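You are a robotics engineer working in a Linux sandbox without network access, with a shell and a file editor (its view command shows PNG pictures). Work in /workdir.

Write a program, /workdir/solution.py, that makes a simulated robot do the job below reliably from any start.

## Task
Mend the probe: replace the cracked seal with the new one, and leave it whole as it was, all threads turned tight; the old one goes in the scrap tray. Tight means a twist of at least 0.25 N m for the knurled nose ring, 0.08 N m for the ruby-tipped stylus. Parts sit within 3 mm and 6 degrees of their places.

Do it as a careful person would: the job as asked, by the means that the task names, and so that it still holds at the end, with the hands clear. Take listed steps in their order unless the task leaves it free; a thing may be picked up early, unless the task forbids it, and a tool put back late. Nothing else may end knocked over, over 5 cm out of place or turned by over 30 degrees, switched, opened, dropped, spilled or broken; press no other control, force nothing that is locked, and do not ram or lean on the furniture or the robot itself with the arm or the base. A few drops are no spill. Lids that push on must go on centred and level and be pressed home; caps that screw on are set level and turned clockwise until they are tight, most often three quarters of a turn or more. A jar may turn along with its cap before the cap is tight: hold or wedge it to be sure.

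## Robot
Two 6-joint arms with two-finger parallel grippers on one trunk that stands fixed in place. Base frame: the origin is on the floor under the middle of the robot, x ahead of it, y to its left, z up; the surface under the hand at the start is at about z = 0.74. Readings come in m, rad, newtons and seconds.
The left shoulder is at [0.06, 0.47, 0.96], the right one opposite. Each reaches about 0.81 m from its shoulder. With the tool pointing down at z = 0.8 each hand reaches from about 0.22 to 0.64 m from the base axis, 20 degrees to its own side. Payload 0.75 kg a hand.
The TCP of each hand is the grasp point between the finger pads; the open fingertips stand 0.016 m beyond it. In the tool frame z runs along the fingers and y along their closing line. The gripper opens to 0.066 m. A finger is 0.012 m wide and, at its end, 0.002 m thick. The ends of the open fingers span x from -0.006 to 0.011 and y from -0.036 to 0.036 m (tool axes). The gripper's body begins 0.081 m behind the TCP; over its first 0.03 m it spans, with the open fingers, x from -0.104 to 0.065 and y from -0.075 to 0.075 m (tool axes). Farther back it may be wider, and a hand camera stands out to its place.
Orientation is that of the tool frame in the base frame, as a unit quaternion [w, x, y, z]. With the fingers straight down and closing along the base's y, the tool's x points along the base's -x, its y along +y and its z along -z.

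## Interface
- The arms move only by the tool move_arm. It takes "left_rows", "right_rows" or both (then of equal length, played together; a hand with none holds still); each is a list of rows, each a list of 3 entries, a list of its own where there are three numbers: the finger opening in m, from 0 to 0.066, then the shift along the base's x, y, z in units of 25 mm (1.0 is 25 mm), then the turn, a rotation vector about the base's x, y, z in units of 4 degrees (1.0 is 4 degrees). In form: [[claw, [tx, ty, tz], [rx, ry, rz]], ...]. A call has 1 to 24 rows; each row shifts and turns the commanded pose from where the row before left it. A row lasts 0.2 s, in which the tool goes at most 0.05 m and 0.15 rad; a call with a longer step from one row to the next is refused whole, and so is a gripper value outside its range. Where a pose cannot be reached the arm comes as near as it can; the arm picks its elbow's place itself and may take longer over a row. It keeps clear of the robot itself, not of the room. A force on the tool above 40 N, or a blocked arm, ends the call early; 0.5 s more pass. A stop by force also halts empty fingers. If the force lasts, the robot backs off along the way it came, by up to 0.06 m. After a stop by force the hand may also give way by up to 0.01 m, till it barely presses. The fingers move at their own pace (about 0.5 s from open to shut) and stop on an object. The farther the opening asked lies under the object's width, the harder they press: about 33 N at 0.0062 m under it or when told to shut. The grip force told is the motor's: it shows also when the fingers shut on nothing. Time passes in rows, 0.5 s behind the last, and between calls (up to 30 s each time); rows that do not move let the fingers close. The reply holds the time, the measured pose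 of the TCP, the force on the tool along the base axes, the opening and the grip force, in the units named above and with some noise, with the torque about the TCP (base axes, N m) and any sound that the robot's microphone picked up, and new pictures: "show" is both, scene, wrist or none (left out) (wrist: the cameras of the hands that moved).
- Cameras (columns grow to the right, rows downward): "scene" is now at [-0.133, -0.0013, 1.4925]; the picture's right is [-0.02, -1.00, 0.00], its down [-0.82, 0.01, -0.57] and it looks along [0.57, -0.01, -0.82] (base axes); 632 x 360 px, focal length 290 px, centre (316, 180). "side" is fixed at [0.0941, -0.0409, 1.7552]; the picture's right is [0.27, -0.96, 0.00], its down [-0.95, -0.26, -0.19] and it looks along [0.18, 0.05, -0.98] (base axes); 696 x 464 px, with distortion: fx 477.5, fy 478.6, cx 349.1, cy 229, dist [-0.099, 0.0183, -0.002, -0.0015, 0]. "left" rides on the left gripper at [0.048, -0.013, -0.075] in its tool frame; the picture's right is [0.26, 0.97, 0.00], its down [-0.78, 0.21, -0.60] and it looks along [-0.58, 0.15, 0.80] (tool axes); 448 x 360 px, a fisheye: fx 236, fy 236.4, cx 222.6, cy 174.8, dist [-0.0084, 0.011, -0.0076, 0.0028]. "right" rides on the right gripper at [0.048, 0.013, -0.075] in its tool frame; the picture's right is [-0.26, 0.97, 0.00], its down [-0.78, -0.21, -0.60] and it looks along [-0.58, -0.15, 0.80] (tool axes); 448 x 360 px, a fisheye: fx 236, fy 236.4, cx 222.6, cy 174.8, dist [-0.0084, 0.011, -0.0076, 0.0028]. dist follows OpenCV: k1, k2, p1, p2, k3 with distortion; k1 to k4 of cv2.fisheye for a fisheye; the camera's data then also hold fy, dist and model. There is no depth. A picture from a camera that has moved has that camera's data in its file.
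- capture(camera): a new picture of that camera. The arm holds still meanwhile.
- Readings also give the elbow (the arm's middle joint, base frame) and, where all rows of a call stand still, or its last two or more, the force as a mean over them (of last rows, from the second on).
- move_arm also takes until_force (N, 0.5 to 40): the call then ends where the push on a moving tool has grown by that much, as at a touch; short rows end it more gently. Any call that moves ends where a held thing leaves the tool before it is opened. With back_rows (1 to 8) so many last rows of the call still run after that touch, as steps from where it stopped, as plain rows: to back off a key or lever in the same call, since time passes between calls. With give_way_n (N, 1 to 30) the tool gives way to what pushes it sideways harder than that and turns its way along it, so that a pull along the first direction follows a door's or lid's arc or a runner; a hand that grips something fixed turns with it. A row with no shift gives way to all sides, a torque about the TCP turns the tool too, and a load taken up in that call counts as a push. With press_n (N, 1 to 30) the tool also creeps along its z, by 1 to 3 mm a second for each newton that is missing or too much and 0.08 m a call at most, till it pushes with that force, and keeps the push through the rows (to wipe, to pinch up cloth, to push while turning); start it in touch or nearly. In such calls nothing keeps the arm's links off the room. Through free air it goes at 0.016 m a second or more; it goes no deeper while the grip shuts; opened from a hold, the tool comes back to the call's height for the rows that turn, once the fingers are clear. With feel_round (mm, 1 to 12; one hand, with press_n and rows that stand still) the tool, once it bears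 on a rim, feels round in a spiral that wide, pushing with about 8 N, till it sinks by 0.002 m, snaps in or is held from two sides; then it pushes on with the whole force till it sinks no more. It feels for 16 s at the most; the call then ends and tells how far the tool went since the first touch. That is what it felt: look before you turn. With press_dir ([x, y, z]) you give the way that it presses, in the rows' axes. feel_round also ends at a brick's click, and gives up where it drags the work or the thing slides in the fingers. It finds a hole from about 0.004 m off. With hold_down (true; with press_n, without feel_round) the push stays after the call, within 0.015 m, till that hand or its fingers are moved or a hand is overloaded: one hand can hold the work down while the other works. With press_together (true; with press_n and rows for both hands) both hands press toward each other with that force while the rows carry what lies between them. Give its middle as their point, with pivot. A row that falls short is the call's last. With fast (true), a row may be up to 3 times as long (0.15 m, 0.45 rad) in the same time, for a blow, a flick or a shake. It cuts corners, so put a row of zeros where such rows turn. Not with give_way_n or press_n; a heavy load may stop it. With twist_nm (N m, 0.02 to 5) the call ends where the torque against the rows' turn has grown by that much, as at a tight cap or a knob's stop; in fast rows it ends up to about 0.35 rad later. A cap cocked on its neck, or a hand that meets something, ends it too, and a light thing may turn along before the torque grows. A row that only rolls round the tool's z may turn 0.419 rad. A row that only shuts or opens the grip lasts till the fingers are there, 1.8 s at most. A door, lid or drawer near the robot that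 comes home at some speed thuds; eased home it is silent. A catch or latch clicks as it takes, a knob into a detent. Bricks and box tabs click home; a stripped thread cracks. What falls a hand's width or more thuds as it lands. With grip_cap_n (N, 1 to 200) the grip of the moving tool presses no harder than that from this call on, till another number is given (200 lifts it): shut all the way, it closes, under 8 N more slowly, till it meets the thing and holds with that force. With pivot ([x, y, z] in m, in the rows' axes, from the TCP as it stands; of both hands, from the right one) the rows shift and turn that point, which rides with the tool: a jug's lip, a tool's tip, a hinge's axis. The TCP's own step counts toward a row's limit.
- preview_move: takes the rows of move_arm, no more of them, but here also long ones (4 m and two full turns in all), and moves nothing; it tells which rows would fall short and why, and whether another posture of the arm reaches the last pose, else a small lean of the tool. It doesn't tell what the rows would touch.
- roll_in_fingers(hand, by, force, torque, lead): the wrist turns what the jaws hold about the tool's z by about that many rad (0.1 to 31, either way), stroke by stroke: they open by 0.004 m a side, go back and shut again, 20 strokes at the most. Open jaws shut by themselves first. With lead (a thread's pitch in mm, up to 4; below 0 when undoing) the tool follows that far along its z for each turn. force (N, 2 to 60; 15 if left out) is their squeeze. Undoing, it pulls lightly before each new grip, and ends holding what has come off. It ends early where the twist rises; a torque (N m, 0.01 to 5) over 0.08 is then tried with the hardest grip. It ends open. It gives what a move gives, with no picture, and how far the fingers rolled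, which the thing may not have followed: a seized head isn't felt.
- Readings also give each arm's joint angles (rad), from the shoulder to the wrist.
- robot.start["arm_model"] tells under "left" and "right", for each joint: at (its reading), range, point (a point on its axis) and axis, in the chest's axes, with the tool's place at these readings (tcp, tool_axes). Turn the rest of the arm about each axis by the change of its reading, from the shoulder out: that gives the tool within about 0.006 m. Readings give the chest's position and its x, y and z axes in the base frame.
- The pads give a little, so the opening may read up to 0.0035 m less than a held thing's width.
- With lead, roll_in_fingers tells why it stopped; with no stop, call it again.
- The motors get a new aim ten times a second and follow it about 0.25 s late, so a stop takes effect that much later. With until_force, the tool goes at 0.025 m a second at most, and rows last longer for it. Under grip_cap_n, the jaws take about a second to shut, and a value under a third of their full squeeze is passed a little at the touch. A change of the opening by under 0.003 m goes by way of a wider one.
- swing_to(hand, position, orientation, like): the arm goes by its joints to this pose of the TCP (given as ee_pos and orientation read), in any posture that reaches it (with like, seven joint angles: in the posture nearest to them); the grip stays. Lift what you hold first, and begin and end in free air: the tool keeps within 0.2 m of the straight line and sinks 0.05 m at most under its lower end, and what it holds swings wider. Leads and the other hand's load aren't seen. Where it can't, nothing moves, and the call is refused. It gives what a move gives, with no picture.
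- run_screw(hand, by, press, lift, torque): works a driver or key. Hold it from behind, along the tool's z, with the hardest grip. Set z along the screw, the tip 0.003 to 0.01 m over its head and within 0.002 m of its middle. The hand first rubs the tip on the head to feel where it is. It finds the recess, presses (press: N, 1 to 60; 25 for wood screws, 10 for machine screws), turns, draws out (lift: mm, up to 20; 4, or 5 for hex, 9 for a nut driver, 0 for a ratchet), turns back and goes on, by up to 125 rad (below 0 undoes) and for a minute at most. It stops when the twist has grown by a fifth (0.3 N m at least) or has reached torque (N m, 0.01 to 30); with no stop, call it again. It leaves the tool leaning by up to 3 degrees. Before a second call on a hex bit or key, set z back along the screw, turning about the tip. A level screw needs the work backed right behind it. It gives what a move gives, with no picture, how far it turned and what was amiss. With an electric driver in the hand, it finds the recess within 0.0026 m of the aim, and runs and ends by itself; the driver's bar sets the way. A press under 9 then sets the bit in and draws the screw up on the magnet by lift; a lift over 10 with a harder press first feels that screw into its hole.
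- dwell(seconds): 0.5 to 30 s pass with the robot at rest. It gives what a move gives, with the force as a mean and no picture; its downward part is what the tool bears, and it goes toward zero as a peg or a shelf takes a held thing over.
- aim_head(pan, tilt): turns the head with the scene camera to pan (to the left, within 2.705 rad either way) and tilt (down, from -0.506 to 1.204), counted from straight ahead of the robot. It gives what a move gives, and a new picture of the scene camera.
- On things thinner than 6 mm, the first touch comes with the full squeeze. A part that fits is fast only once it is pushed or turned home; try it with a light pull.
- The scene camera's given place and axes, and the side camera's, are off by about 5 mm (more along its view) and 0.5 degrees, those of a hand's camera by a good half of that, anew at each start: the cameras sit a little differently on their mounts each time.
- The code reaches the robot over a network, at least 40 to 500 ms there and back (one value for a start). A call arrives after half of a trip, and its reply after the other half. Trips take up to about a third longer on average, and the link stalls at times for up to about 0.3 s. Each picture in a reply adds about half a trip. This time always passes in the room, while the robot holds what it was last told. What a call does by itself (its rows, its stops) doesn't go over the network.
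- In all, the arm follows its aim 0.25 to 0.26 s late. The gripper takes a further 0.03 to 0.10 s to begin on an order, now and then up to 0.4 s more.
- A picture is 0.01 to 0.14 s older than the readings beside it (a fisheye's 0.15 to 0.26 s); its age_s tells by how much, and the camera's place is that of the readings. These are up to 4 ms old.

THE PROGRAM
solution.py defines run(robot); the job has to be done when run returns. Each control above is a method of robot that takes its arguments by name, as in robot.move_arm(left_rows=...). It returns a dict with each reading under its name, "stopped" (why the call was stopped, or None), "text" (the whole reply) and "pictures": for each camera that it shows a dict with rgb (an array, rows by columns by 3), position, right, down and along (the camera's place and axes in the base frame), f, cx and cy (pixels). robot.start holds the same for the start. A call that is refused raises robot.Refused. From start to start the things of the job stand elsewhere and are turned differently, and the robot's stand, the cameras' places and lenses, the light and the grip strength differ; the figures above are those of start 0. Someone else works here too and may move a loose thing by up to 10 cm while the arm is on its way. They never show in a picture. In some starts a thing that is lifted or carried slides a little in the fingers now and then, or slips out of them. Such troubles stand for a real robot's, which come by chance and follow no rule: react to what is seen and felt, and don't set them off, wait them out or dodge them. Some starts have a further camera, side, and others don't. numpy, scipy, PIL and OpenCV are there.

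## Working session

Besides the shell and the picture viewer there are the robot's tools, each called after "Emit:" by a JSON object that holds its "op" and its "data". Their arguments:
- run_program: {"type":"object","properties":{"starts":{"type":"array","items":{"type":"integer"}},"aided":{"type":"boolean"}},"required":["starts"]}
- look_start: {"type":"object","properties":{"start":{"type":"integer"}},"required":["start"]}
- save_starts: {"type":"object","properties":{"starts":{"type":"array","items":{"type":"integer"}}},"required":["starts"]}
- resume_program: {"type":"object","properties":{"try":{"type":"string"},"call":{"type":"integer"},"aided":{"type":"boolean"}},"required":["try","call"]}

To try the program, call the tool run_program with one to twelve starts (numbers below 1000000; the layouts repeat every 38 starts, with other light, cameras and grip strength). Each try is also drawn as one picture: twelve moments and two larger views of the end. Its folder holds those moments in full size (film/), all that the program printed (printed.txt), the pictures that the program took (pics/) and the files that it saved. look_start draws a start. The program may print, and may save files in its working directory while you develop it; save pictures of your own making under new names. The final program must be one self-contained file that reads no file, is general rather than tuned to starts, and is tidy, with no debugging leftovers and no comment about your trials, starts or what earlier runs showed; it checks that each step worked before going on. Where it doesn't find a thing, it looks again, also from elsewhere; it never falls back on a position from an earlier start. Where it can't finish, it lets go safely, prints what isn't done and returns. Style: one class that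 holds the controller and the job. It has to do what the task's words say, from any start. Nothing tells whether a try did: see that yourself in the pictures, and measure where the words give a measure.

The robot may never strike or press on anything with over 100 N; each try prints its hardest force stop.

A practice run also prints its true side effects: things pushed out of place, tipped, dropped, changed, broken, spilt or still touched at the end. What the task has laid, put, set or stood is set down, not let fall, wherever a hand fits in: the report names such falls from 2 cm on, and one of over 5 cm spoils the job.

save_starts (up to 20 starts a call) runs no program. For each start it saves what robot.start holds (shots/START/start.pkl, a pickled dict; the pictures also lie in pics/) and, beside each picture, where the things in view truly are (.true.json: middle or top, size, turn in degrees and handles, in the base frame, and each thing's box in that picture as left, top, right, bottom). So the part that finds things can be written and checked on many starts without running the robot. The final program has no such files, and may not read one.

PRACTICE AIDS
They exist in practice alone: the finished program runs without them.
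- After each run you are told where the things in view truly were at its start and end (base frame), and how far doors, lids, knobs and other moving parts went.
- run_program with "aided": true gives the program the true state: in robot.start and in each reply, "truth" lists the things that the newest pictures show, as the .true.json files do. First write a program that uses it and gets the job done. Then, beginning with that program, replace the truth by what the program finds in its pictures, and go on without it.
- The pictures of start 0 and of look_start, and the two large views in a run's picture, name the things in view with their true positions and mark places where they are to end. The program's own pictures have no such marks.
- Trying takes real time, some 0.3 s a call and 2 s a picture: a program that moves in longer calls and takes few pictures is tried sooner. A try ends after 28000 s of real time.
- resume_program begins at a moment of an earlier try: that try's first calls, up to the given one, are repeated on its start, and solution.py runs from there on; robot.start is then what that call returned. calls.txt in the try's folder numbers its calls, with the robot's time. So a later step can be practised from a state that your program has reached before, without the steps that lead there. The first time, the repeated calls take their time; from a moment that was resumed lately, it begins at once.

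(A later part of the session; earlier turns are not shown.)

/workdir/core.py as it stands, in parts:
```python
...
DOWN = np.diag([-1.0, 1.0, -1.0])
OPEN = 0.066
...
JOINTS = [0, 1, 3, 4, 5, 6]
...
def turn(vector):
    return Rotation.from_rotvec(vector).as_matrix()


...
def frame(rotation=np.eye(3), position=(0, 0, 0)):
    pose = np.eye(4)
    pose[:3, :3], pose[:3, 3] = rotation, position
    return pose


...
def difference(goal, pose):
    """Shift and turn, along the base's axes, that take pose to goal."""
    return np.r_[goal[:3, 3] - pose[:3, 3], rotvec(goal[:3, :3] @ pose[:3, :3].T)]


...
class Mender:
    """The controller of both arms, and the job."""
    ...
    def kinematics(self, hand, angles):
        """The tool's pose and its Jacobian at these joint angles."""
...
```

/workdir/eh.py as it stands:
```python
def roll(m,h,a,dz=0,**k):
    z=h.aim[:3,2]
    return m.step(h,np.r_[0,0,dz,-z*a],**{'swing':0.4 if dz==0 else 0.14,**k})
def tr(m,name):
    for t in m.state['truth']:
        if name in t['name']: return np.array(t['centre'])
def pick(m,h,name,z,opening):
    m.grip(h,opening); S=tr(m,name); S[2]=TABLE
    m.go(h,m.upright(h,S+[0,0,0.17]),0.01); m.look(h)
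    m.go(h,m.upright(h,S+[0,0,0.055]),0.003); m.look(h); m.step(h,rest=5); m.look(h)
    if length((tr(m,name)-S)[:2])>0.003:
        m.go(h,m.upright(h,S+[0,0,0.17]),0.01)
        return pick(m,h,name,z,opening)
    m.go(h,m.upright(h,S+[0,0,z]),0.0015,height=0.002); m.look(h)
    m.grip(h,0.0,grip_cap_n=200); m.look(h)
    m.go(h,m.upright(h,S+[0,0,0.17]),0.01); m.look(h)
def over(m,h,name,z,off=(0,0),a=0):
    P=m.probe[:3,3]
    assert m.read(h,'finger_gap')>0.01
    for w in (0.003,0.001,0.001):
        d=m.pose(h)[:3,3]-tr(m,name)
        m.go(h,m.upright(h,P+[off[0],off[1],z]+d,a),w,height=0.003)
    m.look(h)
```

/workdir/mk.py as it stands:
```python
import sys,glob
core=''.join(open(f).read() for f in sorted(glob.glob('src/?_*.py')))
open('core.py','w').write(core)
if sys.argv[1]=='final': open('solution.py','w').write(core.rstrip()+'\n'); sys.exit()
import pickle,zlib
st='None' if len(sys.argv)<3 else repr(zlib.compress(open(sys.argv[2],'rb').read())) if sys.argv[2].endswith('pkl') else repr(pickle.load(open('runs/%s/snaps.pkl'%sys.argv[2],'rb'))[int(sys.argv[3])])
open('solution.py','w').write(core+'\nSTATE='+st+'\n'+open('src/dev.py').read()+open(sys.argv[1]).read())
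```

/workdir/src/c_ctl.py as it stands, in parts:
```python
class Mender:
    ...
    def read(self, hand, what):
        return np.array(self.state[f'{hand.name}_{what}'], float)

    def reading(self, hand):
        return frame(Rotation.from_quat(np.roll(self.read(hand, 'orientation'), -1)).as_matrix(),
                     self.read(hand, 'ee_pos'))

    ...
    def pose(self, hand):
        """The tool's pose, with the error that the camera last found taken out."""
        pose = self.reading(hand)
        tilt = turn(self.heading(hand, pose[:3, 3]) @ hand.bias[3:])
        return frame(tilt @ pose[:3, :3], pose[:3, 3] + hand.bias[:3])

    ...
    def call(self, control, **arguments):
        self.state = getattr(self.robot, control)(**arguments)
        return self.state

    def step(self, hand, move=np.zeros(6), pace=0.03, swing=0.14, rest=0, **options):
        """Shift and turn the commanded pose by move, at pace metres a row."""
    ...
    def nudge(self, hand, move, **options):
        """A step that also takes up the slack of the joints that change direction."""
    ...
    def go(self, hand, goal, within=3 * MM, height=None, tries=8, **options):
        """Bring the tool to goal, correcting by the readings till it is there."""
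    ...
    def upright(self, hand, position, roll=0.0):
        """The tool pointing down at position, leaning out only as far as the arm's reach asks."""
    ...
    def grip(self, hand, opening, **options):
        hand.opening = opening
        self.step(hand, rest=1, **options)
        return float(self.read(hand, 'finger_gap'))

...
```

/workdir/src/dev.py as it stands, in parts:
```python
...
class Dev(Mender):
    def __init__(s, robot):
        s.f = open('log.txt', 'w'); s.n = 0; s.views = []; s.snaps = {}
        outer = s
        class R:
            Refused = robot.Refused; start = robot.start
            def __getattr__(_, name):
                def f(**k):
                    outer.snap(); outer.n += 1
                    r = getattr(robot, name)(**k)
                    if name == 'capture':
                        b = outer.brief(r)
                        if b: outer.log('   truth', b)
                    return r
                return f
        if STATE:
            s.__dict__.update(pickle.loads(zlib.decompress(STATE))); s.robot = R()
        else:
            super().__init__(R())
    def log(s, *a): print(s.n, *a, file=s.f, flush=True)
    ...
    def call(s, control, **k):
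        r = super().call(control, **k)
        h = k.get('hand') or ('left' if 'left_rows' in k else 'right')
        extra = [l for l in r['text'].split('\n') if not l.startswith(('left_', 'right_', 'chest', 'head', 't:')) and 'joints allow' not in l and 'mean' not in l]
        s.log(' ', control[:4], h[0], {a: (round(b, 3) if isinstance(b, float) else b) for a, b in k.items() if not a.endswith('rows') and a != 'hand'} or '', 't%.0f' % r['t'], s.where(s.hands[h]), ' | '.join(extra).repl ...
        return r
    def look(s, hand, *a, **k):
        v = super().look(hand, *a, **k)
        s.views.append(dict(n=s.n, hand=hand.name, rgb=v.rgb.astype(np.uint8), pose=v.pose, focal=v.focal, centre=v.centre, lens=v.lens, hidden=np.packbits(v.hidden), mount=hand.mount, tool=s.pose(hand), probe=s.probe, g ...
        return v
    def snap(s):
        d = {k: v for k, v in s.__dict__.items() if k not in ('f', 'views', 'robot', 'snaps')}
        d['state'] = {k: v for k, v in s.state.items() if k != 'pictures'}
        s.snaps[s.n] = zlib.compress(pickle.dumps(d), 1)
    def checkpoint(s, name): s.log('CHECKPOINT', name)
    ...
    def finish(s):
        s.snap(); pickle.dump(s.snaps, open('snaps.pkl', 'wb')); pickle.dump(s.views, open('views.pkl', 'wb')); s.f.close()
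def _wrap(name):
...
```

```bash
cd /workdir; awk '$1>232' runs/014_start0/log.txt | cut -c1-360 | head -90
```

```text
233   move l  t255 p[-51.3 116.5  53.1] tilt[-0.4 -0.1] q6 -0.03 gap 50.0/0N F[-2  2  2] T[-0.04 -0.11  0.07]   <new[-123  109    5] y-87 t0>
235   move l  t256 p[-49.6 115.4 168.7] tilt[-0.1  0.6] q6 0.01 gap 50.0/0N F[ 0  1 -5] T[-0.11  0.02 -0.11]  
236   move l  t257 p[-49.9 115.6 169.4] tilt[-0.1  0.6] q6 0.01 gap 50.0/0N F[ 0  0 -5] T[-0.13 -0.05 -0.09]  
237   move l  t258 p[-120.   105.9  174.6] tilt[ 0.3 -0.9] q6 -0.01 gap 50.0/0N F[ 6 -7  1] T[0.14 0.09 0.08]  
239   move l  t260 p[-126.3  109.2   55. ] tilt[-0.1  0.3] q6 -0.02 gap 50.0/0N F[ 2 -2  2] T[0.09 0.02 0.09]  
240   move l  t261 p[-125.3  110.6   52.2] tilt[-0.3  0.4] q6 -0.03 gap 50.0/0N F[-5  5  2] T[ 0.   -0.03  0.05]  
242   move l  t263 p[-124.7  110.1   52.3] tilt[-0.3  0.3] q6 -0.03 gap 50.0/0N F[-5  5  1] T[ 0.   -0.08  0.06]  
244   move l  t264 p[-121.8  108.6   19.1] tilt[-0. -0.] q6 -0.04 gap 50.0/0N F[-3  0  3] T[0.1  0.04 0.09]  
246   move l {'grip_cap_n': 200} t265 p[-121.6  109.2   18.4] tilt[-0. -0.] q6 -0.04 gap 30.9/33N F[-3  2  4] T[-0.02 -0.03  0.09]   <new[-123  109    5] y-88 t0>
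248   move l  t267 p[-120.2  107.5  167.9] tilt[-0.2  0.2] q6 -0.01 gap 30.9/33N F[ 0  0 -5] T[-0.09 -0.08 -0.05]   <new[-119  109  155] y-87 t1>
250   move l  t269 p[ -1.9  -0.3 164.1] tilt[-0.3  0.4] q6 0.03 gap 30.9/33N F[-10  10  -2] T[-0.05  0.02 -0.11]   <new[ -2   0 150] y-82 t1>
251   move l  t270 p[  0.5  -2.2 170.2] tilt[-0.1  0. ] q6 0.03 gap 30.9/33N F[-2  2 -5] T[-0.05 -0.16  0.11]   <new[  0  -2 156] y-82 t1>
252    truth  <new[  1  -2 156] y-82 t1>
253   move l  t270 p[  1.7  -1.4 152.8] tilt[ 0.3 -0.4] q6 0.02 gap 30.9/33N F[  9 -13   0] T[0.12 0.03 0.13]   <new[  2  -1 139] y-82 t1>
254   move l  t271 p[  0.4   0.6 147. ] tilt[ 0.2 -0.1] q6 0.02 gap 30.9/33N F[  9 -12  -1] T[-0.03  0.    0.13]   <new[  0   1 133] y-82 t1>
256   move l  t272 p[  1.5   0.4 146.8] tilt[ 0.1 -0.3] q6 0.02 gap 30.9/33N F[ 3 -4  1] T[ 0.14  0.04 -0.03]   <new[  1   1 133] y-82 t1>
257   move l  t273 p[  3.7  -0.4 146.9] tilt[ 0.6 -0.8] q6 0.02 gap 30.9/33N F[ 2 -2  3] T[ 0.04  0.13 -0.13]   <new[  4   0 133] y-82 t1>
258   move l  t274 p[  1.9   1.9 139.8] tilt[ 0.1 -0.2] q6 0.02 gap 30.9/33N F[-3  4  1] T[-0.11 -0.05 -0.1 ]   <new[  2   2 126] y-82 t1>
259   move l  t274 p[  1.5   2.7 138.2] tilt[-0.4  0.3] q6 0.02 gap 30.9/33N F[-10  12   0] T[-0.13 -0.04 -0.11]   <new[  1   3 124] y-82 t1>
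260   move l  t275 p[  3.3   0.7 138.2] tilt[ 0.2 -0.1] q6 0.02 gap 30.9/33N F[-3  4 -2] T[0.09 0.13 0.08]   <new[  3   1 124] y-82 t1>
261   move l  t276 p[  3.6   0.2 138.3] tilt[ 0.4 -0.3] q6 0.02 gap 30.9/33N F[ 3 -3 -1] T[0.04 0.12 0.06]   <new[  4   1 125] y-82 t1>
262   move l  t277 p[  2.6   0.2 136.9] tilt[ 0.3 -0.3] q6 0.02 gap 30.9/33N F[  9 -10   0] T[0.03 0.1  0.02]   <new[  3   0 123] y-82 t1>
263   move l  t277 p[  1.4   1.4 133.9] tilt[ 0.1 -0.1] q6 0.02 gap 30.9/34N F[ 11 -12  -1] T[ 0.05  0.13 -0.02]   <new[  1   2 120] y-82 t1>
264   move l  t278 p[  1.    1.7 134. ] tilt[0.1 0.1] q6 0.02 gap 30.9/33N F[ 4 -4 -2] T[-0.1  -0.03  0.04]  
265   move l  t279 p[  0.    2.1 135.2] tilt[-0.2  0.4] q6 0.02 gap 30.9/34N F[-1  3 -5] T[-0.11  0.    0.03]   <new[  0   3 121] y-82 t1>
266   move l  t280 p[  0.9   1.4 137.7] tilt[-0.1  0.2] q6 0.02 gap 30.9/33N F[-3  4 -4] T[-0.13 -0.03  0.06]   <new[  1   2 124] y-82 t1>
267   move l  t280 p[  1.6   0.6 139.9] tilt[0.2 0. ] q6 0.02 gap 30.9/33N F[-4  4 -3] T[-0.11  0.07  0.04]   <new[  2   1 126] y-82 t1>
268 CHECKPOINT a
269   move l {'press_n': 6, 'feel_round': 4} t292 p[ -0.6  -0.1 113.2] tilt[ 1.6 -1.3] q6 0.02 gap 30.9/33N F[-5  7 -2] T[-0.09 -0.08  0.  ] the left tool went since the first touch: [-0.0058, 0.0047, -0.0234] | stopped in row 9 (left hand): it sank and bears again, or is held from two sides; the commanded pose is now the measured one  <new[ 0  0 99] y-83 t1
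271   move l {'press_n': 6} t295 p[  0.2  -0.4 113. ] tilt[ 1.6 -1.4] q6 0.02 gap 30.9/34N F[-3  3 10] T[ 0.1   0.22 -0.06]  
273   move l  t296 p[  1.6  -2.1 111.1] tilt[ 2.  -1.9] q6 0.02 gap 49.6/0N F[ 0 -1  4] T[0.03 0.12 0.01]   <new[ 0  0 99] y-82 t0>
275   move l  t298 p[ -2.    1.4 158. ] tilt[-0.6  1.3] q6 0.04 gap 49.6/0N F[ 1  0 -5] T[-0.08 -0.01 -0.08]  
276   move l  t298 p[  1.3  -0.2 171.6] tilt[-0.  -0.1] q6 0.02 gap 49.6/0N F[ 6 -8 -1] T[0.12 0.04 0.11]  
278   move l  t300 p[-78.8  -1.8 174.2] tilt[ 0.2 -0.7] q6 0.01 gap 49.6/0N F[  7 -10  -2] T[-0.06 -0.08  0.07]  
280   move l  t301 p[-79.9  -1.8 173.4] tilt[-0.1 -0.8] q6 0.01 gap 66.0/0N F[  8 -12   0] T[0.15 0.03 0.11]  
281   move l  t302 p[-114.   -43.9  167. ] tilt[-0.   0.6] q6 0.03 gap 66.0/0N F[-6 12 -1] T[-0.08 -0.05 -0.11]  
283   move l  t304 p[-110.1  -50.9   59.6] tilt[-0.1 -0.1] q6 0.01 gap 66.0/0N F[-1  0  3] T[ 0.09 -0.01  0.13]  
284   move l  t304 p[-111.9  -47.8   54.4] tilt[-0.1 -0.3] q6 -0.00 gap 66.0/0N F[  5 -13  -5] T[0.11 0.09 0.09]  
286   move l  t306 p[-111.8  -47.3   53.9] tilt[ 0.1 -0.4] q6 -0.00 gap 66.0/0N F[  5 -12  -4] T[0.1  0.08 0.1 ]  
288   move l  t307 p[-112.5  -44.1   23.2] tilt[ 0.1 -0.1] q6 -0.00 gap 66.0/0N F[ 1 -1  4] T[ 0.09  0.   -0.03]  
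289   move l  t308 p[-112.9  -42.8   16.9] tilt[-0.3  0.7] q6 -0.00 gap 66.0/0N F[-7 13  6] T[-0.01 -0.09  0.03]  
290   move l  t309 p[-111.9  -45.    16.8] tilt[-0.4  1. ] q6 0.01 gap 66.0/0N F[-8 14  8] T[ 0.2  -0.09  0.18]  
291   move l  t310 p[-110.3  -49.3   17.3] tilt[-0.2 -0.2] q6 -0.00 gap 66.0/0N F[ 2 -6 -4] T[0.18 0.08 0.08]  
292   move l  t310 p[-109.6  -49.5   17. ] tilt[ 0.1 -0.5] q6 0.00 gap 66.0/0N F[  7 -12  -5] T[0.1  0.07 0.12]  
293   move l  t311 p[-111.   -47.1   18. ] tilt[ 0.1 -0.4] q6 0.00 gap 66.0/0N F[  7 -12  -4] T[0.09 0.05 0.03]  
295   move l {'grip_cap_n': 200} t312 p[-111.6  -46.8   18.2] tilt[-0.1 -0.3] q6 -0.00 gap 48.3/33N F[ 2 -5  0] T[-0.07 -0.07  0.13]  
297   move l  t314 p[-109.5  -49.3  164. ] tilt[-0.1  0.7] q6 0.02 gap 48.3/33N F[ 1  0 -5] T[-0.12  0.04 -0.13]   <knu[-108  -49  158] y-105 t1>
299   move l  t319 p[ -1.9  -2.4 169.8] tilt[-1.3  1.2] q6 2.73 gap 48.3/33N F[-10  13  -3] T[-0.1  -0.06 -0.1 ]   <knu[ -2  -2 164] y63 t2>
300   move l  t320 p[  1.9  -1.3 170.7] tilt[ 0.1 -0.2] q6 2.73 gap 48.3/33N F[ 13 -15   0] T[0.02 0.11 0.11]   <knu[  2  -1 164] y63 t1>
302   move l  t321 p[ -0.7   2.  142.2] tilt[ 0.1 -0.2] q6 2.71 gap 48.3/33N F[ 2 -4  0] T[0.03 0.09 0.06]   <knu[ -1   3 136] y62 t1>
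303   move l  t322 p[  1.   2. 141.] tilt[0.1 0.4] q6 2.72 gap 48.3/34N F[-9 12 -3] T[-0.1  -0.04 -0.06]   <knu[  1   2 135] y62 t1>
304   move l  t323 p[  0.2  -2.4 140.6] tilt[-0.4  0.2] q6 2.73 gap 48.3/33N F[-4  5 -1] T[ 0.1   0.03 -0.09]   <knu[  0  -2 134] y63 t1>
305   move l  t323 p[  0.8  -4.1 140.4] tilt[-0.2 -0.4] q6 2.73 gap 48.3/33N F[ 6 -5  0] T[0.13 0.03 0.02]   <knu[  1  -4 134] y63 t1>
306   move l  t324 p[ -1.   -2.6 136.1] tilt[-0.5 -0.2] q6 2.73 gap 48.3/33N F[ 8 -9  0] T[0.13 0.03 0.04]   <knu[ -1  -2 130] y63 t1>
307   move l  t325 p[ -0.7  -0.1 144.1] tilt[-0.2  0.2] q6 2.71 gap 48.3/33N F[ 5 -7 -5] T[-0.02  0.07  0.15]   <knu[ -1   0 137] y62 t1>
308   move l  t326 p[  0.   -1.2 146.5] tilt[ 0.2 -0.3] q6 2.71 gap 48.3/34N F[ 3 -4 -3] T[-0.04  0.02  0.18]   <knu[  0  -1 140] y62 t1>
309   move l  t327 p[  1.6  -1.6 144.5] tilt[ 0.5 -0.3] q6 2.72 gap 48.3/33N F[-2  2  0] T[-0.14 -0.04 -0.12]   <knu[  2  -1 138] y62 t1>
310   move l  t327 p[  1.8  -0.8 142.6] tilt[ 0.4 -0.1] q6 2.72 gap 48.3/33N F[ 2 -2  1] T[ 0.02  0.14 -0.09]   <knu[  2   0 136] y62 t1>
311   move l  t328 p[ -1.5   0.3 139.2] tilt[-0.5  0.4] q6 2.72 gap 48.3/33N F[-5  6 -1] T[-0.05 -0.03 -0.11]   <knu[ -1   1 133] y62 t1>
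312   move l  t329 p[  0.8  -1.9 139.3] tilt[ 0.1 -0.3] q6 2.72 gap 48.3/33N F[ 7 -9 -3] T[0.02 0.1  0.12]   <knu[  1  -1 133] y62 t1>
313   move l  t330 p[  0.8  -1.8 139.5] tilt[ 0.1 -0.3] q6 2.72 gap 48.3/33N F[ 12 -13  -2] T[0.06 0.15 0.1 ]  
314   move l  t331 p[  0.8  -1.6 140. ] tilt[ 0.3 -0.2] q6 2.72 gap 48.3/33N F[ 10 -12  -3] T[-0.05 -0.02  0.08]  
315   move l  t332 p[  0.7  -1.3 141.1] tilt[ 0.2 -0.3] q6 2.72 gap 48.3/33N F[ 12 -14  -3] T[-0.07  0.04  0.08]   <knu[  1  -1 135] y62 t1>
316   move l  t332 p[ -0.5   0.  140.1] tilt[ 0.2 -0.2] q6 2.72 gap 48.3/33N F[ 11 -14  -3] T[0.06 0.09 0.09]   <knu[ -1   1 134] y62 t1>
317 CHECKPOINT b
```

```bash
cd /workdir && python3 - <<'E'
s=open('src/dev.py').read()
s=s.replace("""        extra = [l for""","""        s.rec.append((s.n, control, k, {a: b for a, b in r.items() if a.startswith(h) or a in ('t', 'stopped', 'truth')}))
        extra = [l for""")
s=s.replace("s.snaps = {}","s.snaps = {}; s.rec = []").replace("'robot', 'snaps')","'robot', 'snaps', 'rec')").replace("s.snap(); pickle.dump(s.snaps","pickle.dump(s.rec, open('rec.pkl', 'wb')); s.snap(); pickle.dump(s.snaps")
s=s.replace(".replace('hand out of reach",".replace('the commanded pose is now the measured one', 'RESET').replace('hand out of reach")
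open('src/dev.py','w').write(s)
E
cat eh.py > e8.py; cat >> e8.py <<'E'
def experiment(m):
    P=m.probe[:3,3]
    h,o=m.hands['left'],m.hands['right']
    m.nudge(h,np.r_[0.002,0,-0.012,0,0,0])
    m.step(h,rest=8,press_n=6,feel_round=4); m.look(h)
    for k in range(5):
        for i in range(2):
            r=roll(m,h,-2.7,press_n=5,twist_nm=0.5,swing=0.25)
            if r['stopped']: break
        if r['stopped']: break
        m.grip(h,OPEN); roll(m,h,5.4); m.grip(h,0.0)
    m.look(h)
    m.step(h,rest=3)
    for i in range(8):
        roll(m,h,-0.02,rest=3)
    m.grip(h,OPEN); m.look(h)
    m.go(h,m.upright(h,P+[0,0,0.17]),0.01); m.look(h)
    m.go(h,m.upright(h,P+[-0.08,0.04,0.17]),0.01); m.look(h)
    pick(m,h,'stylus',0.018,0.04)
    m.go(h,m.upright(h,P+[0,0,0.18],2.7),0.003); m.look(h)
    d=m.pose(h)[:3,3]-tr(m,'stylus')
    for z in (0.17,0.16,0.153,0.147):
        m.nudge(h,difference(m.upright(h,P+[0.001,0.001,z]+d,2.7),m.pose(h)))
    m.look(h)
    m.checkpoint('b')
    m.step(h,rest=8,press_n=4,feel_round=4); m.look(h)
E
python3 mk.py e8.py 014_start0 317
```

```text
(no output)
```

Emit:
{"op": "resume_program", "data": {"try": "014_start0", "call": 317, "aided": true}}

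```text
start 0: the program ran to its end; ended at 410 s after 51 calls; force stops 0; side effects: tp stylus is still touched; picture: runs/015_start0/film.png
truly, at the start (base frame, m): new seal middle [0.358, 0.166, 0.745], turned -85.0 degrees; knurled nose ring middle [0.41, 0.05, 0.837], turned -90.0 degrees; ruby-tipped stylus middle [0.41, 0.05, 0.876], turned -90.0 degrees; scrap top [0.261, -0.204, 0.744], turned -116.0 degrees; scrap tray middle [0.261, -0.204, 0.754], turned -116.0 degrees; leaflet middle [0.623, -0.042, 0.873], turned -96.0 degrees
truly, at the end (base frame, m): new seal middle [0.41, 0.05, 0.839], turned -82.0 degrees; knurled nose ring middle [0.41, 0.05, 0.84], turned 108.0 degrees; ruby-tipped stylus middle [0.41, 0.05, 0.879], turned -60.0 degrees; cracked seal middle [0.364, -0.088, 0.745], turned -104.0 degrees; scrap top [0.261, -0.204, 0.744], turned -116.0 degrees; leaflet middle [0.623, -0.042, 0.873], turned -96.0 degrees; scrap tray middle [0.261, -0.204, 0.754], turned -116.0 degrees
```

```bash
cd /workdir; cat runs/015_start0/log.txt | cut -c1-420 | head -90
```

```text
318   move l  t333 p[ -0.4   0.  130. ] tilt[ 0. -0.] q6 2.72 gap 48.3/33N F[-5  5  0] T[-0.1  -0.02  0.06]   <knu[  0   1 124] y62 t1>
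319   move l {'press_n': 6, 'feel_round': 4} t342 p[  0.3  -1.1 106.1] tilt[-0.4  0.7] q6 2.71 gap 48.3/32N F[ 5 -6  4] T[-0.05 -0.14 -0.11] the left tool went since the first touch: [-0.0009, 0.0008, -0.0047] | stopped in row 9 (left hand): it sank and bears again, or is held from two sides; RESET  <knu[  0   0 100] y62 t0>
321   move l {'press_n': 5, 'twist_nm': 0.5} t345 p[  0.4  -0.4 104.7] tilt[-2.8  2.4] q6 0.02 gap 48.3/33N F[-7  9  6] T[ 0.35 -0.27  0.17]   <knu[  0   0 100] y-93 t0>
322   move l {'press_n': 5, 'twist_nm': 0.5} t348 p[  1.7  -1.3 102.9] tilt[0.9 2. ] q6 -2.66 gap 47.6/31N F[ 7 -9  5] T[ 0.34 -0.07  0.12]   <knu[  0   0 100] y108 t0>
323   move l  t349 p[  0.7  -3.  101.7] tilt[0.7 1.4] q6 -2.67 gap 65.6/0N F[ 4 -5  1] T[0.15 0.04 0.11]  
324   move l  t352 p[ 1.4  1.3 91.2] tilt[-0.7  1.2] q6 2.70 gap 65.6/0N F[ 12 -13  -2] T[ 0.05  0.12 -0.07]  
325   move l  t354 p[-0.2  0.8 91.1] tilt[-0.8  1. ] q6 2.70 gap 47.3/33N F[ 10 -12   0] T[ 0.15  0.3  -0.13]  
326   move l {'press_n': 5, 'twist_nm': 0.5} t355 p[-0.2  0.5 90.7] tilt[-0.5  1.1] q6 2.63 gap 47.3/33N F[-2  5  0] T[-0.24 -0.05 -1.32] stopped in row 2 (left hand): the torque grew by the amount asked; RESET 
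328   move l  t356 p[-0.1  0.5 90.6] tilt[-0.5  1.1] q6 2.63 gap 47.3/33N F[-1  5  0] T[-0.35  0.03 -1.29]  
329   move l  t357 p[ 0.   0.5 90.6] tilt[-0.5  1.1] q6 2.63 gap 47.3/33N F[ 7 -6  2] T[ 0.04  0.02 -0.89]  
330   move l  t359 p[ 0.   0.5 90.6] tilt[-0.5  1.1] q6 2.63 gap 47.3/33N F[-2  2  0] T[ 0.11 -0.74 -0.09]  
331   move l  t360 p[ 0.   0.5 90.6] tilt[-0.5  1.1] q6 2.63 gap 47.3/33N F[-5  5  0] T[ 0.   -1.31  0.47]  
332   move l  t362 p[ 0.   0.5 90.6] tilt[-0.5  1.1] q6 2.63 gap 47.3/33N F[-7  3  0] T[ 0.01 -1.71  1.09]  
333   move l  t363 p[ 0.   0.6 90.7] tilt[-0.8  1. ] q6 2.62 gap 47.3/33N F[-12  10  -1] T[ 0.1  -1.61  1.49]  
334   move l  t364 p[ 0.1  0.5 90.7] tilt[-0.9  0.8] q6 2.62 gap 47.3/33N F[-1 -3  0] T[ 0.53 -0.95  1.98]  
335   move l  t366 p[ 0.2  0.6 90.7] tilt[-1.1  0.7] q6 2.60 gap 47.3/34N F[-4 -1  0] T[ 0.52 -0.95  2.09]  
336   move l  t367 p[ 0.1  0.9 90.8] tilt[-1.3  0.7] q6 2.59 gap 47.3/33N F[-2 -2  0] T[ 0.52 -0.23  2.09]  
337   move l  t368 p[ 0.7  1.6 90.6] tilt[-1.2  0.8] q6 2.52 gap 66.0/0N F[ 5 -5  0] T[0.12 0.02 0.08]  
339   move l  t373 p[  1.7  -6.6 189.8] tilt[-2.   1.5] q6 0.03 gap 66.0/0N F[-11  14  -4] T[-0.11  0.02  0.11]  
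340   move l  t374 p[  0.1  -2.3 155.9] tilt[-0.8  0.7] q6 0.02 gap 66.0/0N F[ 12 -13   0] T[-0.05  0.05  0.05]  
341   move l  t374 p[  0.2  -1.2 165.1] tilt[-0.2  0.1] q6 0.02 gap 66.0/0N F[ 12 -13   0] T[-0.16 -0.05 -0.12]  
343   move l  t376 p[-80.4  42.2 176.6] tilt[ 0.2 -0.3] q6 0.00 gap 66.0/0N F[  7 -10  -1] T[ 0.01 -0.01 -0.02]  
345   move l  t377 p[-80.9  42.5 176.5] tilt[ 0.2 -0.4] q6 0.00 gap 40.1/0N F[ 6 -9 -2] T[-0.04 -0.14  0.15]  
346   move l  t378 p[-120.3   48.1  170.6] tilt[ 0.1 -0.1] q6 0.01 gap 40.1/0N F[  7 -10  -1] T[ 0.12 -0.01 -0.16]  
348   move l  t380 p[-121.5   47.3   54.7] tilt[-0.2 -0.2] q6 -0.01 gap 40.1/0N F[ 0 -1  3] T[0.11 0.04 0.08]  
350   move l  t382 p[-121.9   48.    53.2] tilt[-0.3 -0.1] q6 -0.01 gap 40.1/0N F[-1  1  3] T[0.09 0.01 0.09]  
352   move l  t383 p[-120.8   49.2   20.4] tilt[-0. -0.] q6 -0.03 gap 40.1/0N F[ 0 -2  4] T[0.1  0.04 0.12]  
353   move l  t384 p[-120.1   48.8   18.5] tilt[ 0.1 -0.1] q6 -0.02 gap 40.1/0N F[0 0 4] T[ 0.1   0.1  -0.11]  
355   move l {'grip_cap_n': 200} t385 p[-120.    49.4   17.7] tilt[0.2 0.1] q6 -0.02 gap 16.3/33N F[ 1 -1  2] T[ 0.11  0.06 -0.08]   <rub[-120   49   26] y137 t0>
357   move l  t387 p[-118.5   49.   167.6] tilt[-0.4  0.9] q6 0.01 gap 16.3/33N F[ 0  1 -5] T[-0.09  0.02 -0.1 ]   <rub[-117   49  175] y138 t1>
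358    truth  <rub[-117   49  176] y138 t1>
359   move l  t392 p[ -2.5  -4.8 176.6] tilt[ 1.7 -3.9] q6 2.72 gap 16.3/33N F[-10  11  -2] T[-0.15 -0.04 -0.11]   <rub[ -3  -3 184] y-59 t4>
360   move l  t393 p[  1.5   1.8 179.8] tilt[ 0.9 -0.3] q6 2.73 gap 16.3/33N F[-11  12  -2] T[-0.1  -0.01 -0.07]   <rub[  1   3 187] y-58 t1>
361    truth  <rub[  2   3 188] y-58 t1>
362   move l  t393 p[  2.8  -1.5 165.7] tilt[ 0.1 -0.2] q6 2.73 gap 16.3/33N F[ 0 -1  4] T[0.11 0.02 0.09]   <rub[  3   0 173] y-58 t1>
363   move l  t394 p[  1.    1.1 151.4] tilt[-0.5  0.3] q6 2.72 gap 16.3/33N F[ 2 -3  2] T[0.06 0.07 0.08]   <rub[  1   2 159] y-59 t1>
364   move l  t395 p[  1.7   0.6 144.8] tilt[-0.1 -0. ] q6 2.72 gap 16.3/33N F[ 1 -2  2] T[ 0.03  0.11 -0.01]   <rub[  2   2 153] y-59 t1>
365   move l  t396 p[  3.    0.7 141.3] tilt[ 0.4 -0.1] q6 2.72 gap 16.3/33N F[ 1 -2  4] T[ 0.02  0.13 -0.1 ]   <rub[  3   2 149] y-59 t0>
366 CHECKPOINT b
367   move l {'press_n': 4, 'feel_round': 4} t409 p[ -0.1  -0.5 131.4] tilt[ 1.4 -1.4] q6 2.72 gap 16.3/33N F[-6  6 -3] T[0.03 0.08 0.02] the left tool went since the first touch: [-0.0035, -0.0008, -0.0041] | stopped in row 9 (left hand): it sank and bears again, or is held from two sides; RESET  <rub[  0   0 139] y-60 t0>
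```

```bash
cd /workdir && cat eh.py > e9.py; cat >> e9.py <<'E'
def experiment(m):
    m.probe=frame(np.eye(3),[0,0,0.74])
    h,o=m.hands['left'],m.hands['right']
    m.go(o,m.upright(o,np.array([0.22,-0.40,1.05])),0.02)
    r=m.robot.preview_move(left_rows=[[0.066,[1,0,0],[0,0,0]]]); m.log(r.keys(),r['text'])
    rng=np.random.default_rng(2)
    for G in ([0.26,-0.02,0.92],[0.24,0.14,0.92],[0.25,0.30,0.85]):
        G=m.upright(h,np.array(G)); m.go(h,G,0.01)
        for i in range(24):
            e=difference(G,m.pose(h))
            m.step(h,e*0.5+np.r_[rng.normal(size=3)*[.004,.004,.01],rng.normal(size=3)*0.01]*(1 if i%8<5 else 0.3),rest=2*(i%2))
    p=m.reading(h)
    r=m.call('swing_to',hand='left',position=p[:3,3].tolist(),orientation=m.state['left_orientation']); m.log(r['text'])
    m.step(h)
    h.aim=p; roll(m,h,2.7); roll(m,h,-5.4)
E
python3 mk.py e9.py
```

```text
(no output)
```

Emit:
{"op": "run_program", "data": {"starts": [0,3,7,8], "aided": true}}

```text
start 0: the program ran to its end; ended at 88 s after 83 calls; force stops 0; side effects: none; picture: runs/016_start0/film.png
truly, at the start (base frame, m): new seal middle [0.358, 0.166, 0.745], turned -85.0 degrees; knurled nose ring middle [0.41, 0.05, 0.837], turned -90.0 degrees; ruby-tipped stylus middle [0.41, 0.05, 0.876], turned -90.0 degrees; scrap top [0.261, -0.204, 0.744], turned -116.0 degrees; scrap tray middle [0.261, -0.204, 0.754], turned -116.0 degrees; leaflet middle [0.623, -0.042, 0.873], turned -96.0 degrees
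truly, at the end (base frame, m): new seal middle [0.358, 0.166, 0.745], turned -85.0 degrees; knurled nose ring middle [0.41, 0.05, 0.837], turned -90.0 degrees; ruby-tipped stylus middle [0.41, 0.05, 0.876], turned -90.0 degrees; scrap top [0.261, -0.204, 0.744], turned -116.0 degrees; scrap tray middle [0.261, -0.204, 0.754], turned -116.0 degrees

start 3: the program ran to its end; ended at 97 s after 83 calls; force stops 0; side effects: none; picture: runs/016_start3/film.png
truly, at the start (base frame, m): new seal middle [0.363, 0.284, 0.745], turned 21.0 degrees; knurled nose ring middle [0.41, 0.15, 0.837], turned -90.0 degrees; ruby-tipped stylus middle [0.41, 0.15, 0.876], turned -90.0 degrees; scrap top [0.305, -0.147, 0.744], turned -116.0 degrees; scrap tray middle [0.305, -0.147, 0.754], turned -116.0 degrees
truly, at the end (base frame, m): new seal middle [0.363, 0.284, 0.745], turned 21.0 degrees; knurled nose ring middle [0.41, 0.15, 0.837], turned -90.0 degrees; ruby-tipped stylus middle [0.41, 0.15, 0.876], turned -90.0 degrees; scrap top [0.305, -0.147, 0.744], turned -116.0 degrees; scrap tray middle [0.305, -0.147, 0.754], turned -116.0 degrees; bearing block middle [0.28, -0.68, 0.753], turned -82.0 degrees; leaflet middle [0.666, 0.154, 0.873], turned -102.0 degrees

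start 7: the program ran to its end; ended at 91 s after 84 calls; force stops 0; side effects: none; picture: runs/016_start7/film.png
truly, at the start (base frame, m): new seal middle [0.274, -0.04, 0.745], turned 75.0 degrees; knurled nose ring middle [0.36, 0.05, 0.837], turned -90.0 degrees; ruby-tipped stylus middle [0.36, 0.05, 0.876], turned -90.0 degrees; scrap top [0.273, -0.219, 0.744], turned -127.0 degrees; scrap tray middle [0.273, -0.219, 0.754], turned -127.0 degrees; leaflet middle [0.598, -0.069, 0.873], turned -101.0 degrees
truly, at the end (base frame, m): new seal middle [0.274, -0.04, 0.745], turned 75.0 degrees; knurled nose ring middle [0.36, 0.05, 0.837], turned -90.0 degrees; ruby-tipped stylus middle [0.36, 0.05, 0.876], turned -90.0 degrees; scrap top [0.273, -0.219, 0.744], turned -127.0 degrees; scrap tray middle [0.273, -0.219, 0.754], turned -127.0 degrees

start 8: the program ran to its end; ended at 115 s after 85 calls; force stops 0; side effects: none; picture: runs/016_start8/film.png
truly, at the start (base frame, m): new seal middle [0.296, 0.02, 0.745], turned -169.0 degrees; knurled nose ring middle [0.41, -0.05, 0.837], turned -90.0 degrees; ruby-tipped stylus middle [0.41, -0.05, 0.876], turned -90.0 degrees; scrap top [0.328, -0.256, 0.744], turned -70.0 degrees; scrap tray middle [0.328, -0.256, 0.754], turned -70.0 degrees; leaflet middle [0.625, 0.02, 0.873], turned -82.0 degrees
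truly, at the end (base frame, m): new seal middle [0.296, 0.02, 0.745], turned -169.0 degrees; knurled nose ring middle [0.41, -0.05, 0.837], turned -90.0 degrees; ruby-tipped stylus middle [0.41, -0.05, 0.876], turned -90.0 degrees; scrap top [0.328, -0.256, 0.744], turned -70.0 degrees; scrap tray middle [0.328, -0.256, 0.754], turned -70.0 degrees
```

```bash
cd /workdir; head -12 runs/016_start0/log.txt | cut -c1-320; tail -26 runs/016_start0/log.txt | cut -c1-200
```

```text
1   move r  t2 p[ 222.  -403.3  317.7] tilt[1.  0.8] q6 -0.03 gap 66.0/0N F[3 3 3] T[-0.05 -0.12 -0.13]   <new[358 166   5] y-85 t0> <knu[410  50  97] y-90 t0> <rub[410  50 136] y-90 t0> <scr[ 261 -204   14] y-116 t0> <lea[623 -42 133] y-96 t0>
2 dict_keys(['stopped', 'text', 'every row is in reach', 'truth', 'pictures']) every row is in reach
3   move l  t5 p[260.3 -17.  172.2] tilt[-0.3  1.3] q6 0.00 gap 66.0/0N F[-4  8  0] T[0.05 0.1  0.12]  
4   move l  t6 p[257.9 -23.9 169. ] tilt[-1.  -0.9] q6 -0.01 gap 66.0/0N F[  2 -10   2] T[0.14 0.02 0.09]  
5   move l  t7 p[257.9 -20.3 170.5] tilt[-1.2 -0.4] q6 -0.01 gap 66.0/0N F[  5 -16   0] T[-0.06 -0.11  0.13]  
6   move l  t8 p[258.5 -19.7 180.7] tilt[-1.3  0.2] q6 -0.01 gap 66.0/0N F[-3  7 -3] T[-0.08  0.01  0.15]  
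7   move l  t9 p[261.2 -22.1 193.3] tilt[-0.4 -0.3] q6 -0.01 gap 66.0/0N F[-4 12 -3] T[-0.16  0.   -0.12]  
8   move l  t10 p[258.3 -20.8 200.7] tilt[ 0.6 -0.8] q6 -0.01 gap 66.0/0N F[  6 -14   1] T[ 0.08  0.14 -0.08]  
9   move l  t11 p[257.7 -20.2 198.7] tilt[ 0.5 -0.6] q6 -0.01 gap 66.0/0N F[ 3 -8  1] T[-0.08 -0.12  0.03]  
10   move l  t12 p[257.2 -19.4 188.6] tilt[ 0.4 -0.7] q6 0.00 gap 66.0/0N F[ 3 -8  1] T[ 0.12 -0.01 -0.13]  
11   move l  t13 p[257.1 -19.3 187.4] tilt[ 0.4 -0.7] q6 0.01 gap 66.0/0N F[-2  5  1] T[ 0.1   0.06 -0.09]  
12   move l  t14 p[253.4 -14.8 181.8] tilt[-0.5  0.1] q6 0.01 gap 66.0/0N F[  5 -12   0] T[-0.01 -0.01 -0.11]  
78   move l  t80 p[251.  298.8 100.3] tilt[-0.2  0.1] q6 -0.01 gap 66.0/0N F[ 4 -5 -4] T[-0.03 -0.1   0.06]  
79   move l  t81 p[251.1 301.5 102.8] tilt[-0.1  0.8] q6 0.01 gap 66.0/0N F[ 4 -3 -4] T[-0.11 -0.05 -0.08]  
80   swin l {'position': [0.2511, 0.3015, 0.8428], 'orientation': [-0.003, 0.358, 0.934, 0.006]} t82 p[250.8 301.9 101.7] tilt[-0.2  0.8] q6 0.01 gap 66.0/0N F[0 0 3] T[-0.01 -0.01 -0.01]  
80 t: 81.5
left_ee_pos: [0.2508, 0.3019, 0.8417]
left_orientation: [-0.004, 0.358, 0.934, 0.006]
left_wrist_force: [0.5, 0.3, 3.3]
left_ft_torque: [-0.01, -0.01, -0.01]
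left_finger_gap: 0.066
left_finger_force: 0.0
left_joint angles: [0.73, -0.024, 0.0, 2.417, -0.014, 0.761, 0.009]
left_elbow: [0.099, 0.4351, 1.2612]
right_ee_pos: [0.2203, -0.4043, 1.0563]
right_orientation: [0.008, -0.204, 0.979, 0.005]
right_wrist_force: [-0.3, 0.7, -0.2]
right_ft_torque: [0.02, 0.01, -0.02]
right_finger_gap: 0.066
right_finger_force: 0.1
right_joint angles: [0.379, -0.634, 0.0, 2.142, 0.007, 1.618, -0.031]
right_elbow: [-0.06, -0.5179, 1.2371]
chest position: [0.0001, -0.0001, 0.9601]
chest axes: [[1.0, 0.0, 0.0], [0.0, 1.0, 0.0], [0.0, 0.0, 1.0]]
head pan, tilt: [-0.017, 0.962]
81   move l  t82 p[250.7 302.  101.5] tilt[-0.2  0.8] q6 0.01 gap 66.0/0N F[ 0 -1  3] T[-0.02  0.    0.  ]  
82   move l  t84 p[249.  302.6 100.9] tilt[-0.4  1. ] q6 2.69 gap 66.0/0N F[ 3 -2  0] T[-0.08 -0.06 -0.09]  
83   move l  t88 p[249.1 304.2 100.8] tilt[-0.5  1.3] q6 -2.68 gap 66.0/0N F[-2  0 -1] T[-0.07 -0.11  0.06]  
```

```bash
cd /workdir && cat > id1.py <<'E'
import pickle,numpy as np
from core import *
np.set_printoptions(precision=2,suppress=True,linewidth=200)
def load(run,st):
    start=pickle.load(open(f'shots/{st}/start.pkl','rb'))
    m=Mender(SimpleNamespace(start=start)); h=m.hands['left']
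    rec=[r for r in pickle.load(open(f'runs/{run}_start{st}/rec.pkl','rb')) if 'left_rows' in r[2]]
    aim=frame(DOWN,m.read(h,'ee_pos')); out=[]
    for n,c,k,r in rec[:-3]:
        for row in k['left_rows']:
            aim=frame(turn(np.radians(np.array(row[2])*4))@aim[:3,:3],aim[:3,3]+np.array(row[1])*0.025)
        m.state=r; q=m.read(h,'joint angles')[JOINTS]; J=m.kinematics(h,q)[1]
        s=np.linalg.solve(J,difference(aim,m.reading(h)))
        tau=-J.T@np.r_[m.read(h,'wrist_force'),m.read(h,'ft_torque')]
        out.append((q,s,tau,m.reading(h),aim,J))
    return [np.array(x) for x in zip(*out)]
if __name__=='__main__':
    im=np.full((4*260,6*300,3),255,np.uint8)
    for a,st in enumerate((0,3,7,8)):
        q,s,tau,*_=load('016',st)
        dq=np.diff(q,axis=0,prepend=q[:1])
        for j in range(6):
            p=np.polyfit(s[:,j],tau[:,j],1); res=tau[:,j]-np.polyval(p,s[:,j])
            print(st,j,'kp %.0f off %.2f res mrad %.1f'%(p[0],p[1],res.std()/p[0]*1e3),'edges s',np.array([np.median(s[dq[:,j]*g>0.003,j]) for g in (-1,1)])*1e3,'sd',np.array([np.std(s[dq[:,j]*g>0.003,j]) for g in (-1,1)])*1e3,'tau',np.array([np.median(tau[dq[:,j]*g>0.003,j]) for g in (-1,1)]))
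            for i in range(len(s)):
                x=int(j*300+150+s[i,j]/np.abs(s[:,j]).max()*130); y=int(a*260+130-tau[i,j]/np.abs(tau[:,j]).max()*115)
                cv2.circle(im,(x,y),3,[(255,0,0),(0,160,0),(0,0,255)][min(2,i*3//len(s))],-1 if abs(dq[i,j])>0.003 else 1)
    cv2.imwrite('v/a.png',im)
E
python3 id1.py
```

```text
0 0 kp 31 off -0.04 res mrad 8.1 edges s [-5.05  3.99] sd [4.06 2.88] tau [-0.23  0.21]
0 1 kp 11 off -0.13 res mrad 91.8 edges s [-16.69   8.15] sd [14.81  9.3 ] tau [-0.57  0.58]
0 2 kp 165 off -0.63 res mrad 9.2 edges s [-3.47 12.41] sd [5.44 6.93] tau [-1.74  1.37]
0 3 kp 7 off -0.00 res mrad 26.3 edges s [-3.18 -1.24] sd [2.6  2.37] tau [ 0.04 -0.11]
0 4 kp -0 off 0.27 res mrad -10780.2 edges s [-26.74 -21.72] sd [6.4  4.01] tau [0.28 0.06]
0 5 kp 8 off -0.05 res mrad 8.8 edges s [-1.15  7.89] sd [5.59 6.46] tau [-0.09  0.09]
3 0 kp 41 off -0.00 res mrad 4.6 edges s [-6.44  2.89] sd [1.69 2.28] tau [-0.22  0.24]
3 1 kp 14 off -0.18 res mrad 79.0 edges s [-7.2   8.24] sd [15.83  8.42] tau [-0.78  0.63]
3 2 kp 221 off 0.08 res mrad 5.2 edges s [-7.94  6.24] sd [2.69 5.15] tau [-1.8  1.8]
3 3 kp 3 off -0.04 res mrad 54.8 edges s [-0.08  5.75] sd [2.5  2.32] tau [-0.01 -0.12]
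3 4 kp -8 off 0.02 res mrad -164.9 edges s [-22.46 -20.09] sd [6.83 5.19] tau [ 0.28 -0.11]
3 5 kp 9 off 0.00 res mrad 7.4 edges s [-6.78  6.17] sd [3.94 5.86] tau [-0.08  0.1 ]
7 0 kp 39 off -0.06 res mrad 5.9 edges s [-3.46  8.18] sd [3.6  2.69] tau [-0.24  0.27]
7 1 kp 10 off -0.24 res mrad 98.0 edges s [ 3.02 12.76] sd [21.36 13.84] tau [-0.39 -0.16]
7 2 kp 147 off -1.24 res mrad 10.3 edges s [-0.76 17.05] sd [7.98 7.39] tau [-1.85  1.96]
7 3 kp 3 off 0.02 res mrad 59.6 edges s [-3.67  1.64] sd [3.24 2.  ] tau [ 0.02 -0.1 ]
7 4 kp -35 off -1.17 res mrad -38.7 edges s [-38.6  -34.93] sd [8.39 8.13] tau [ 0.34 -0.22]
7 5 kp 8 off -0.06 res mrad 8.1 edges s [ 2.04 11.51] sd [4.08 4.02] tau [-0.09  0.07]
8 0 kp 39 off -0.07 res mrad 5.6 edges s [-2.88  8.23] sd [1.72 3.64] tau [-0.18  0.26]
8 1 kp 6 off -0.17 res mrad 212.8 edges s [-8.83 13.24] sd [20.72 15.06] tau [-0.07  0.61]
8 2 kp 203 off -1.90 res mrad 7.8 edges s [ 0.22 17.71] sd [6.36 5.53] tau [-2.13  2.55]
8 3 kp 1 off 0.01 res mrad 258.1 edges s [-3.25  0.86] sd [3.21 2.58] tau [ 0.08 -0.06]
8 4 kp -3 off 0.18 res mrad -512.4 edges s [-38.63 -35.16] sd [8.93 7.72] tau [ 0.57 -0.19]
8 5 kp 8 off -0.06 res mrad 8.1 edges s [ 2.02 13.19] sd [3.58 5.23] tau [-0.08  0.08]
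```

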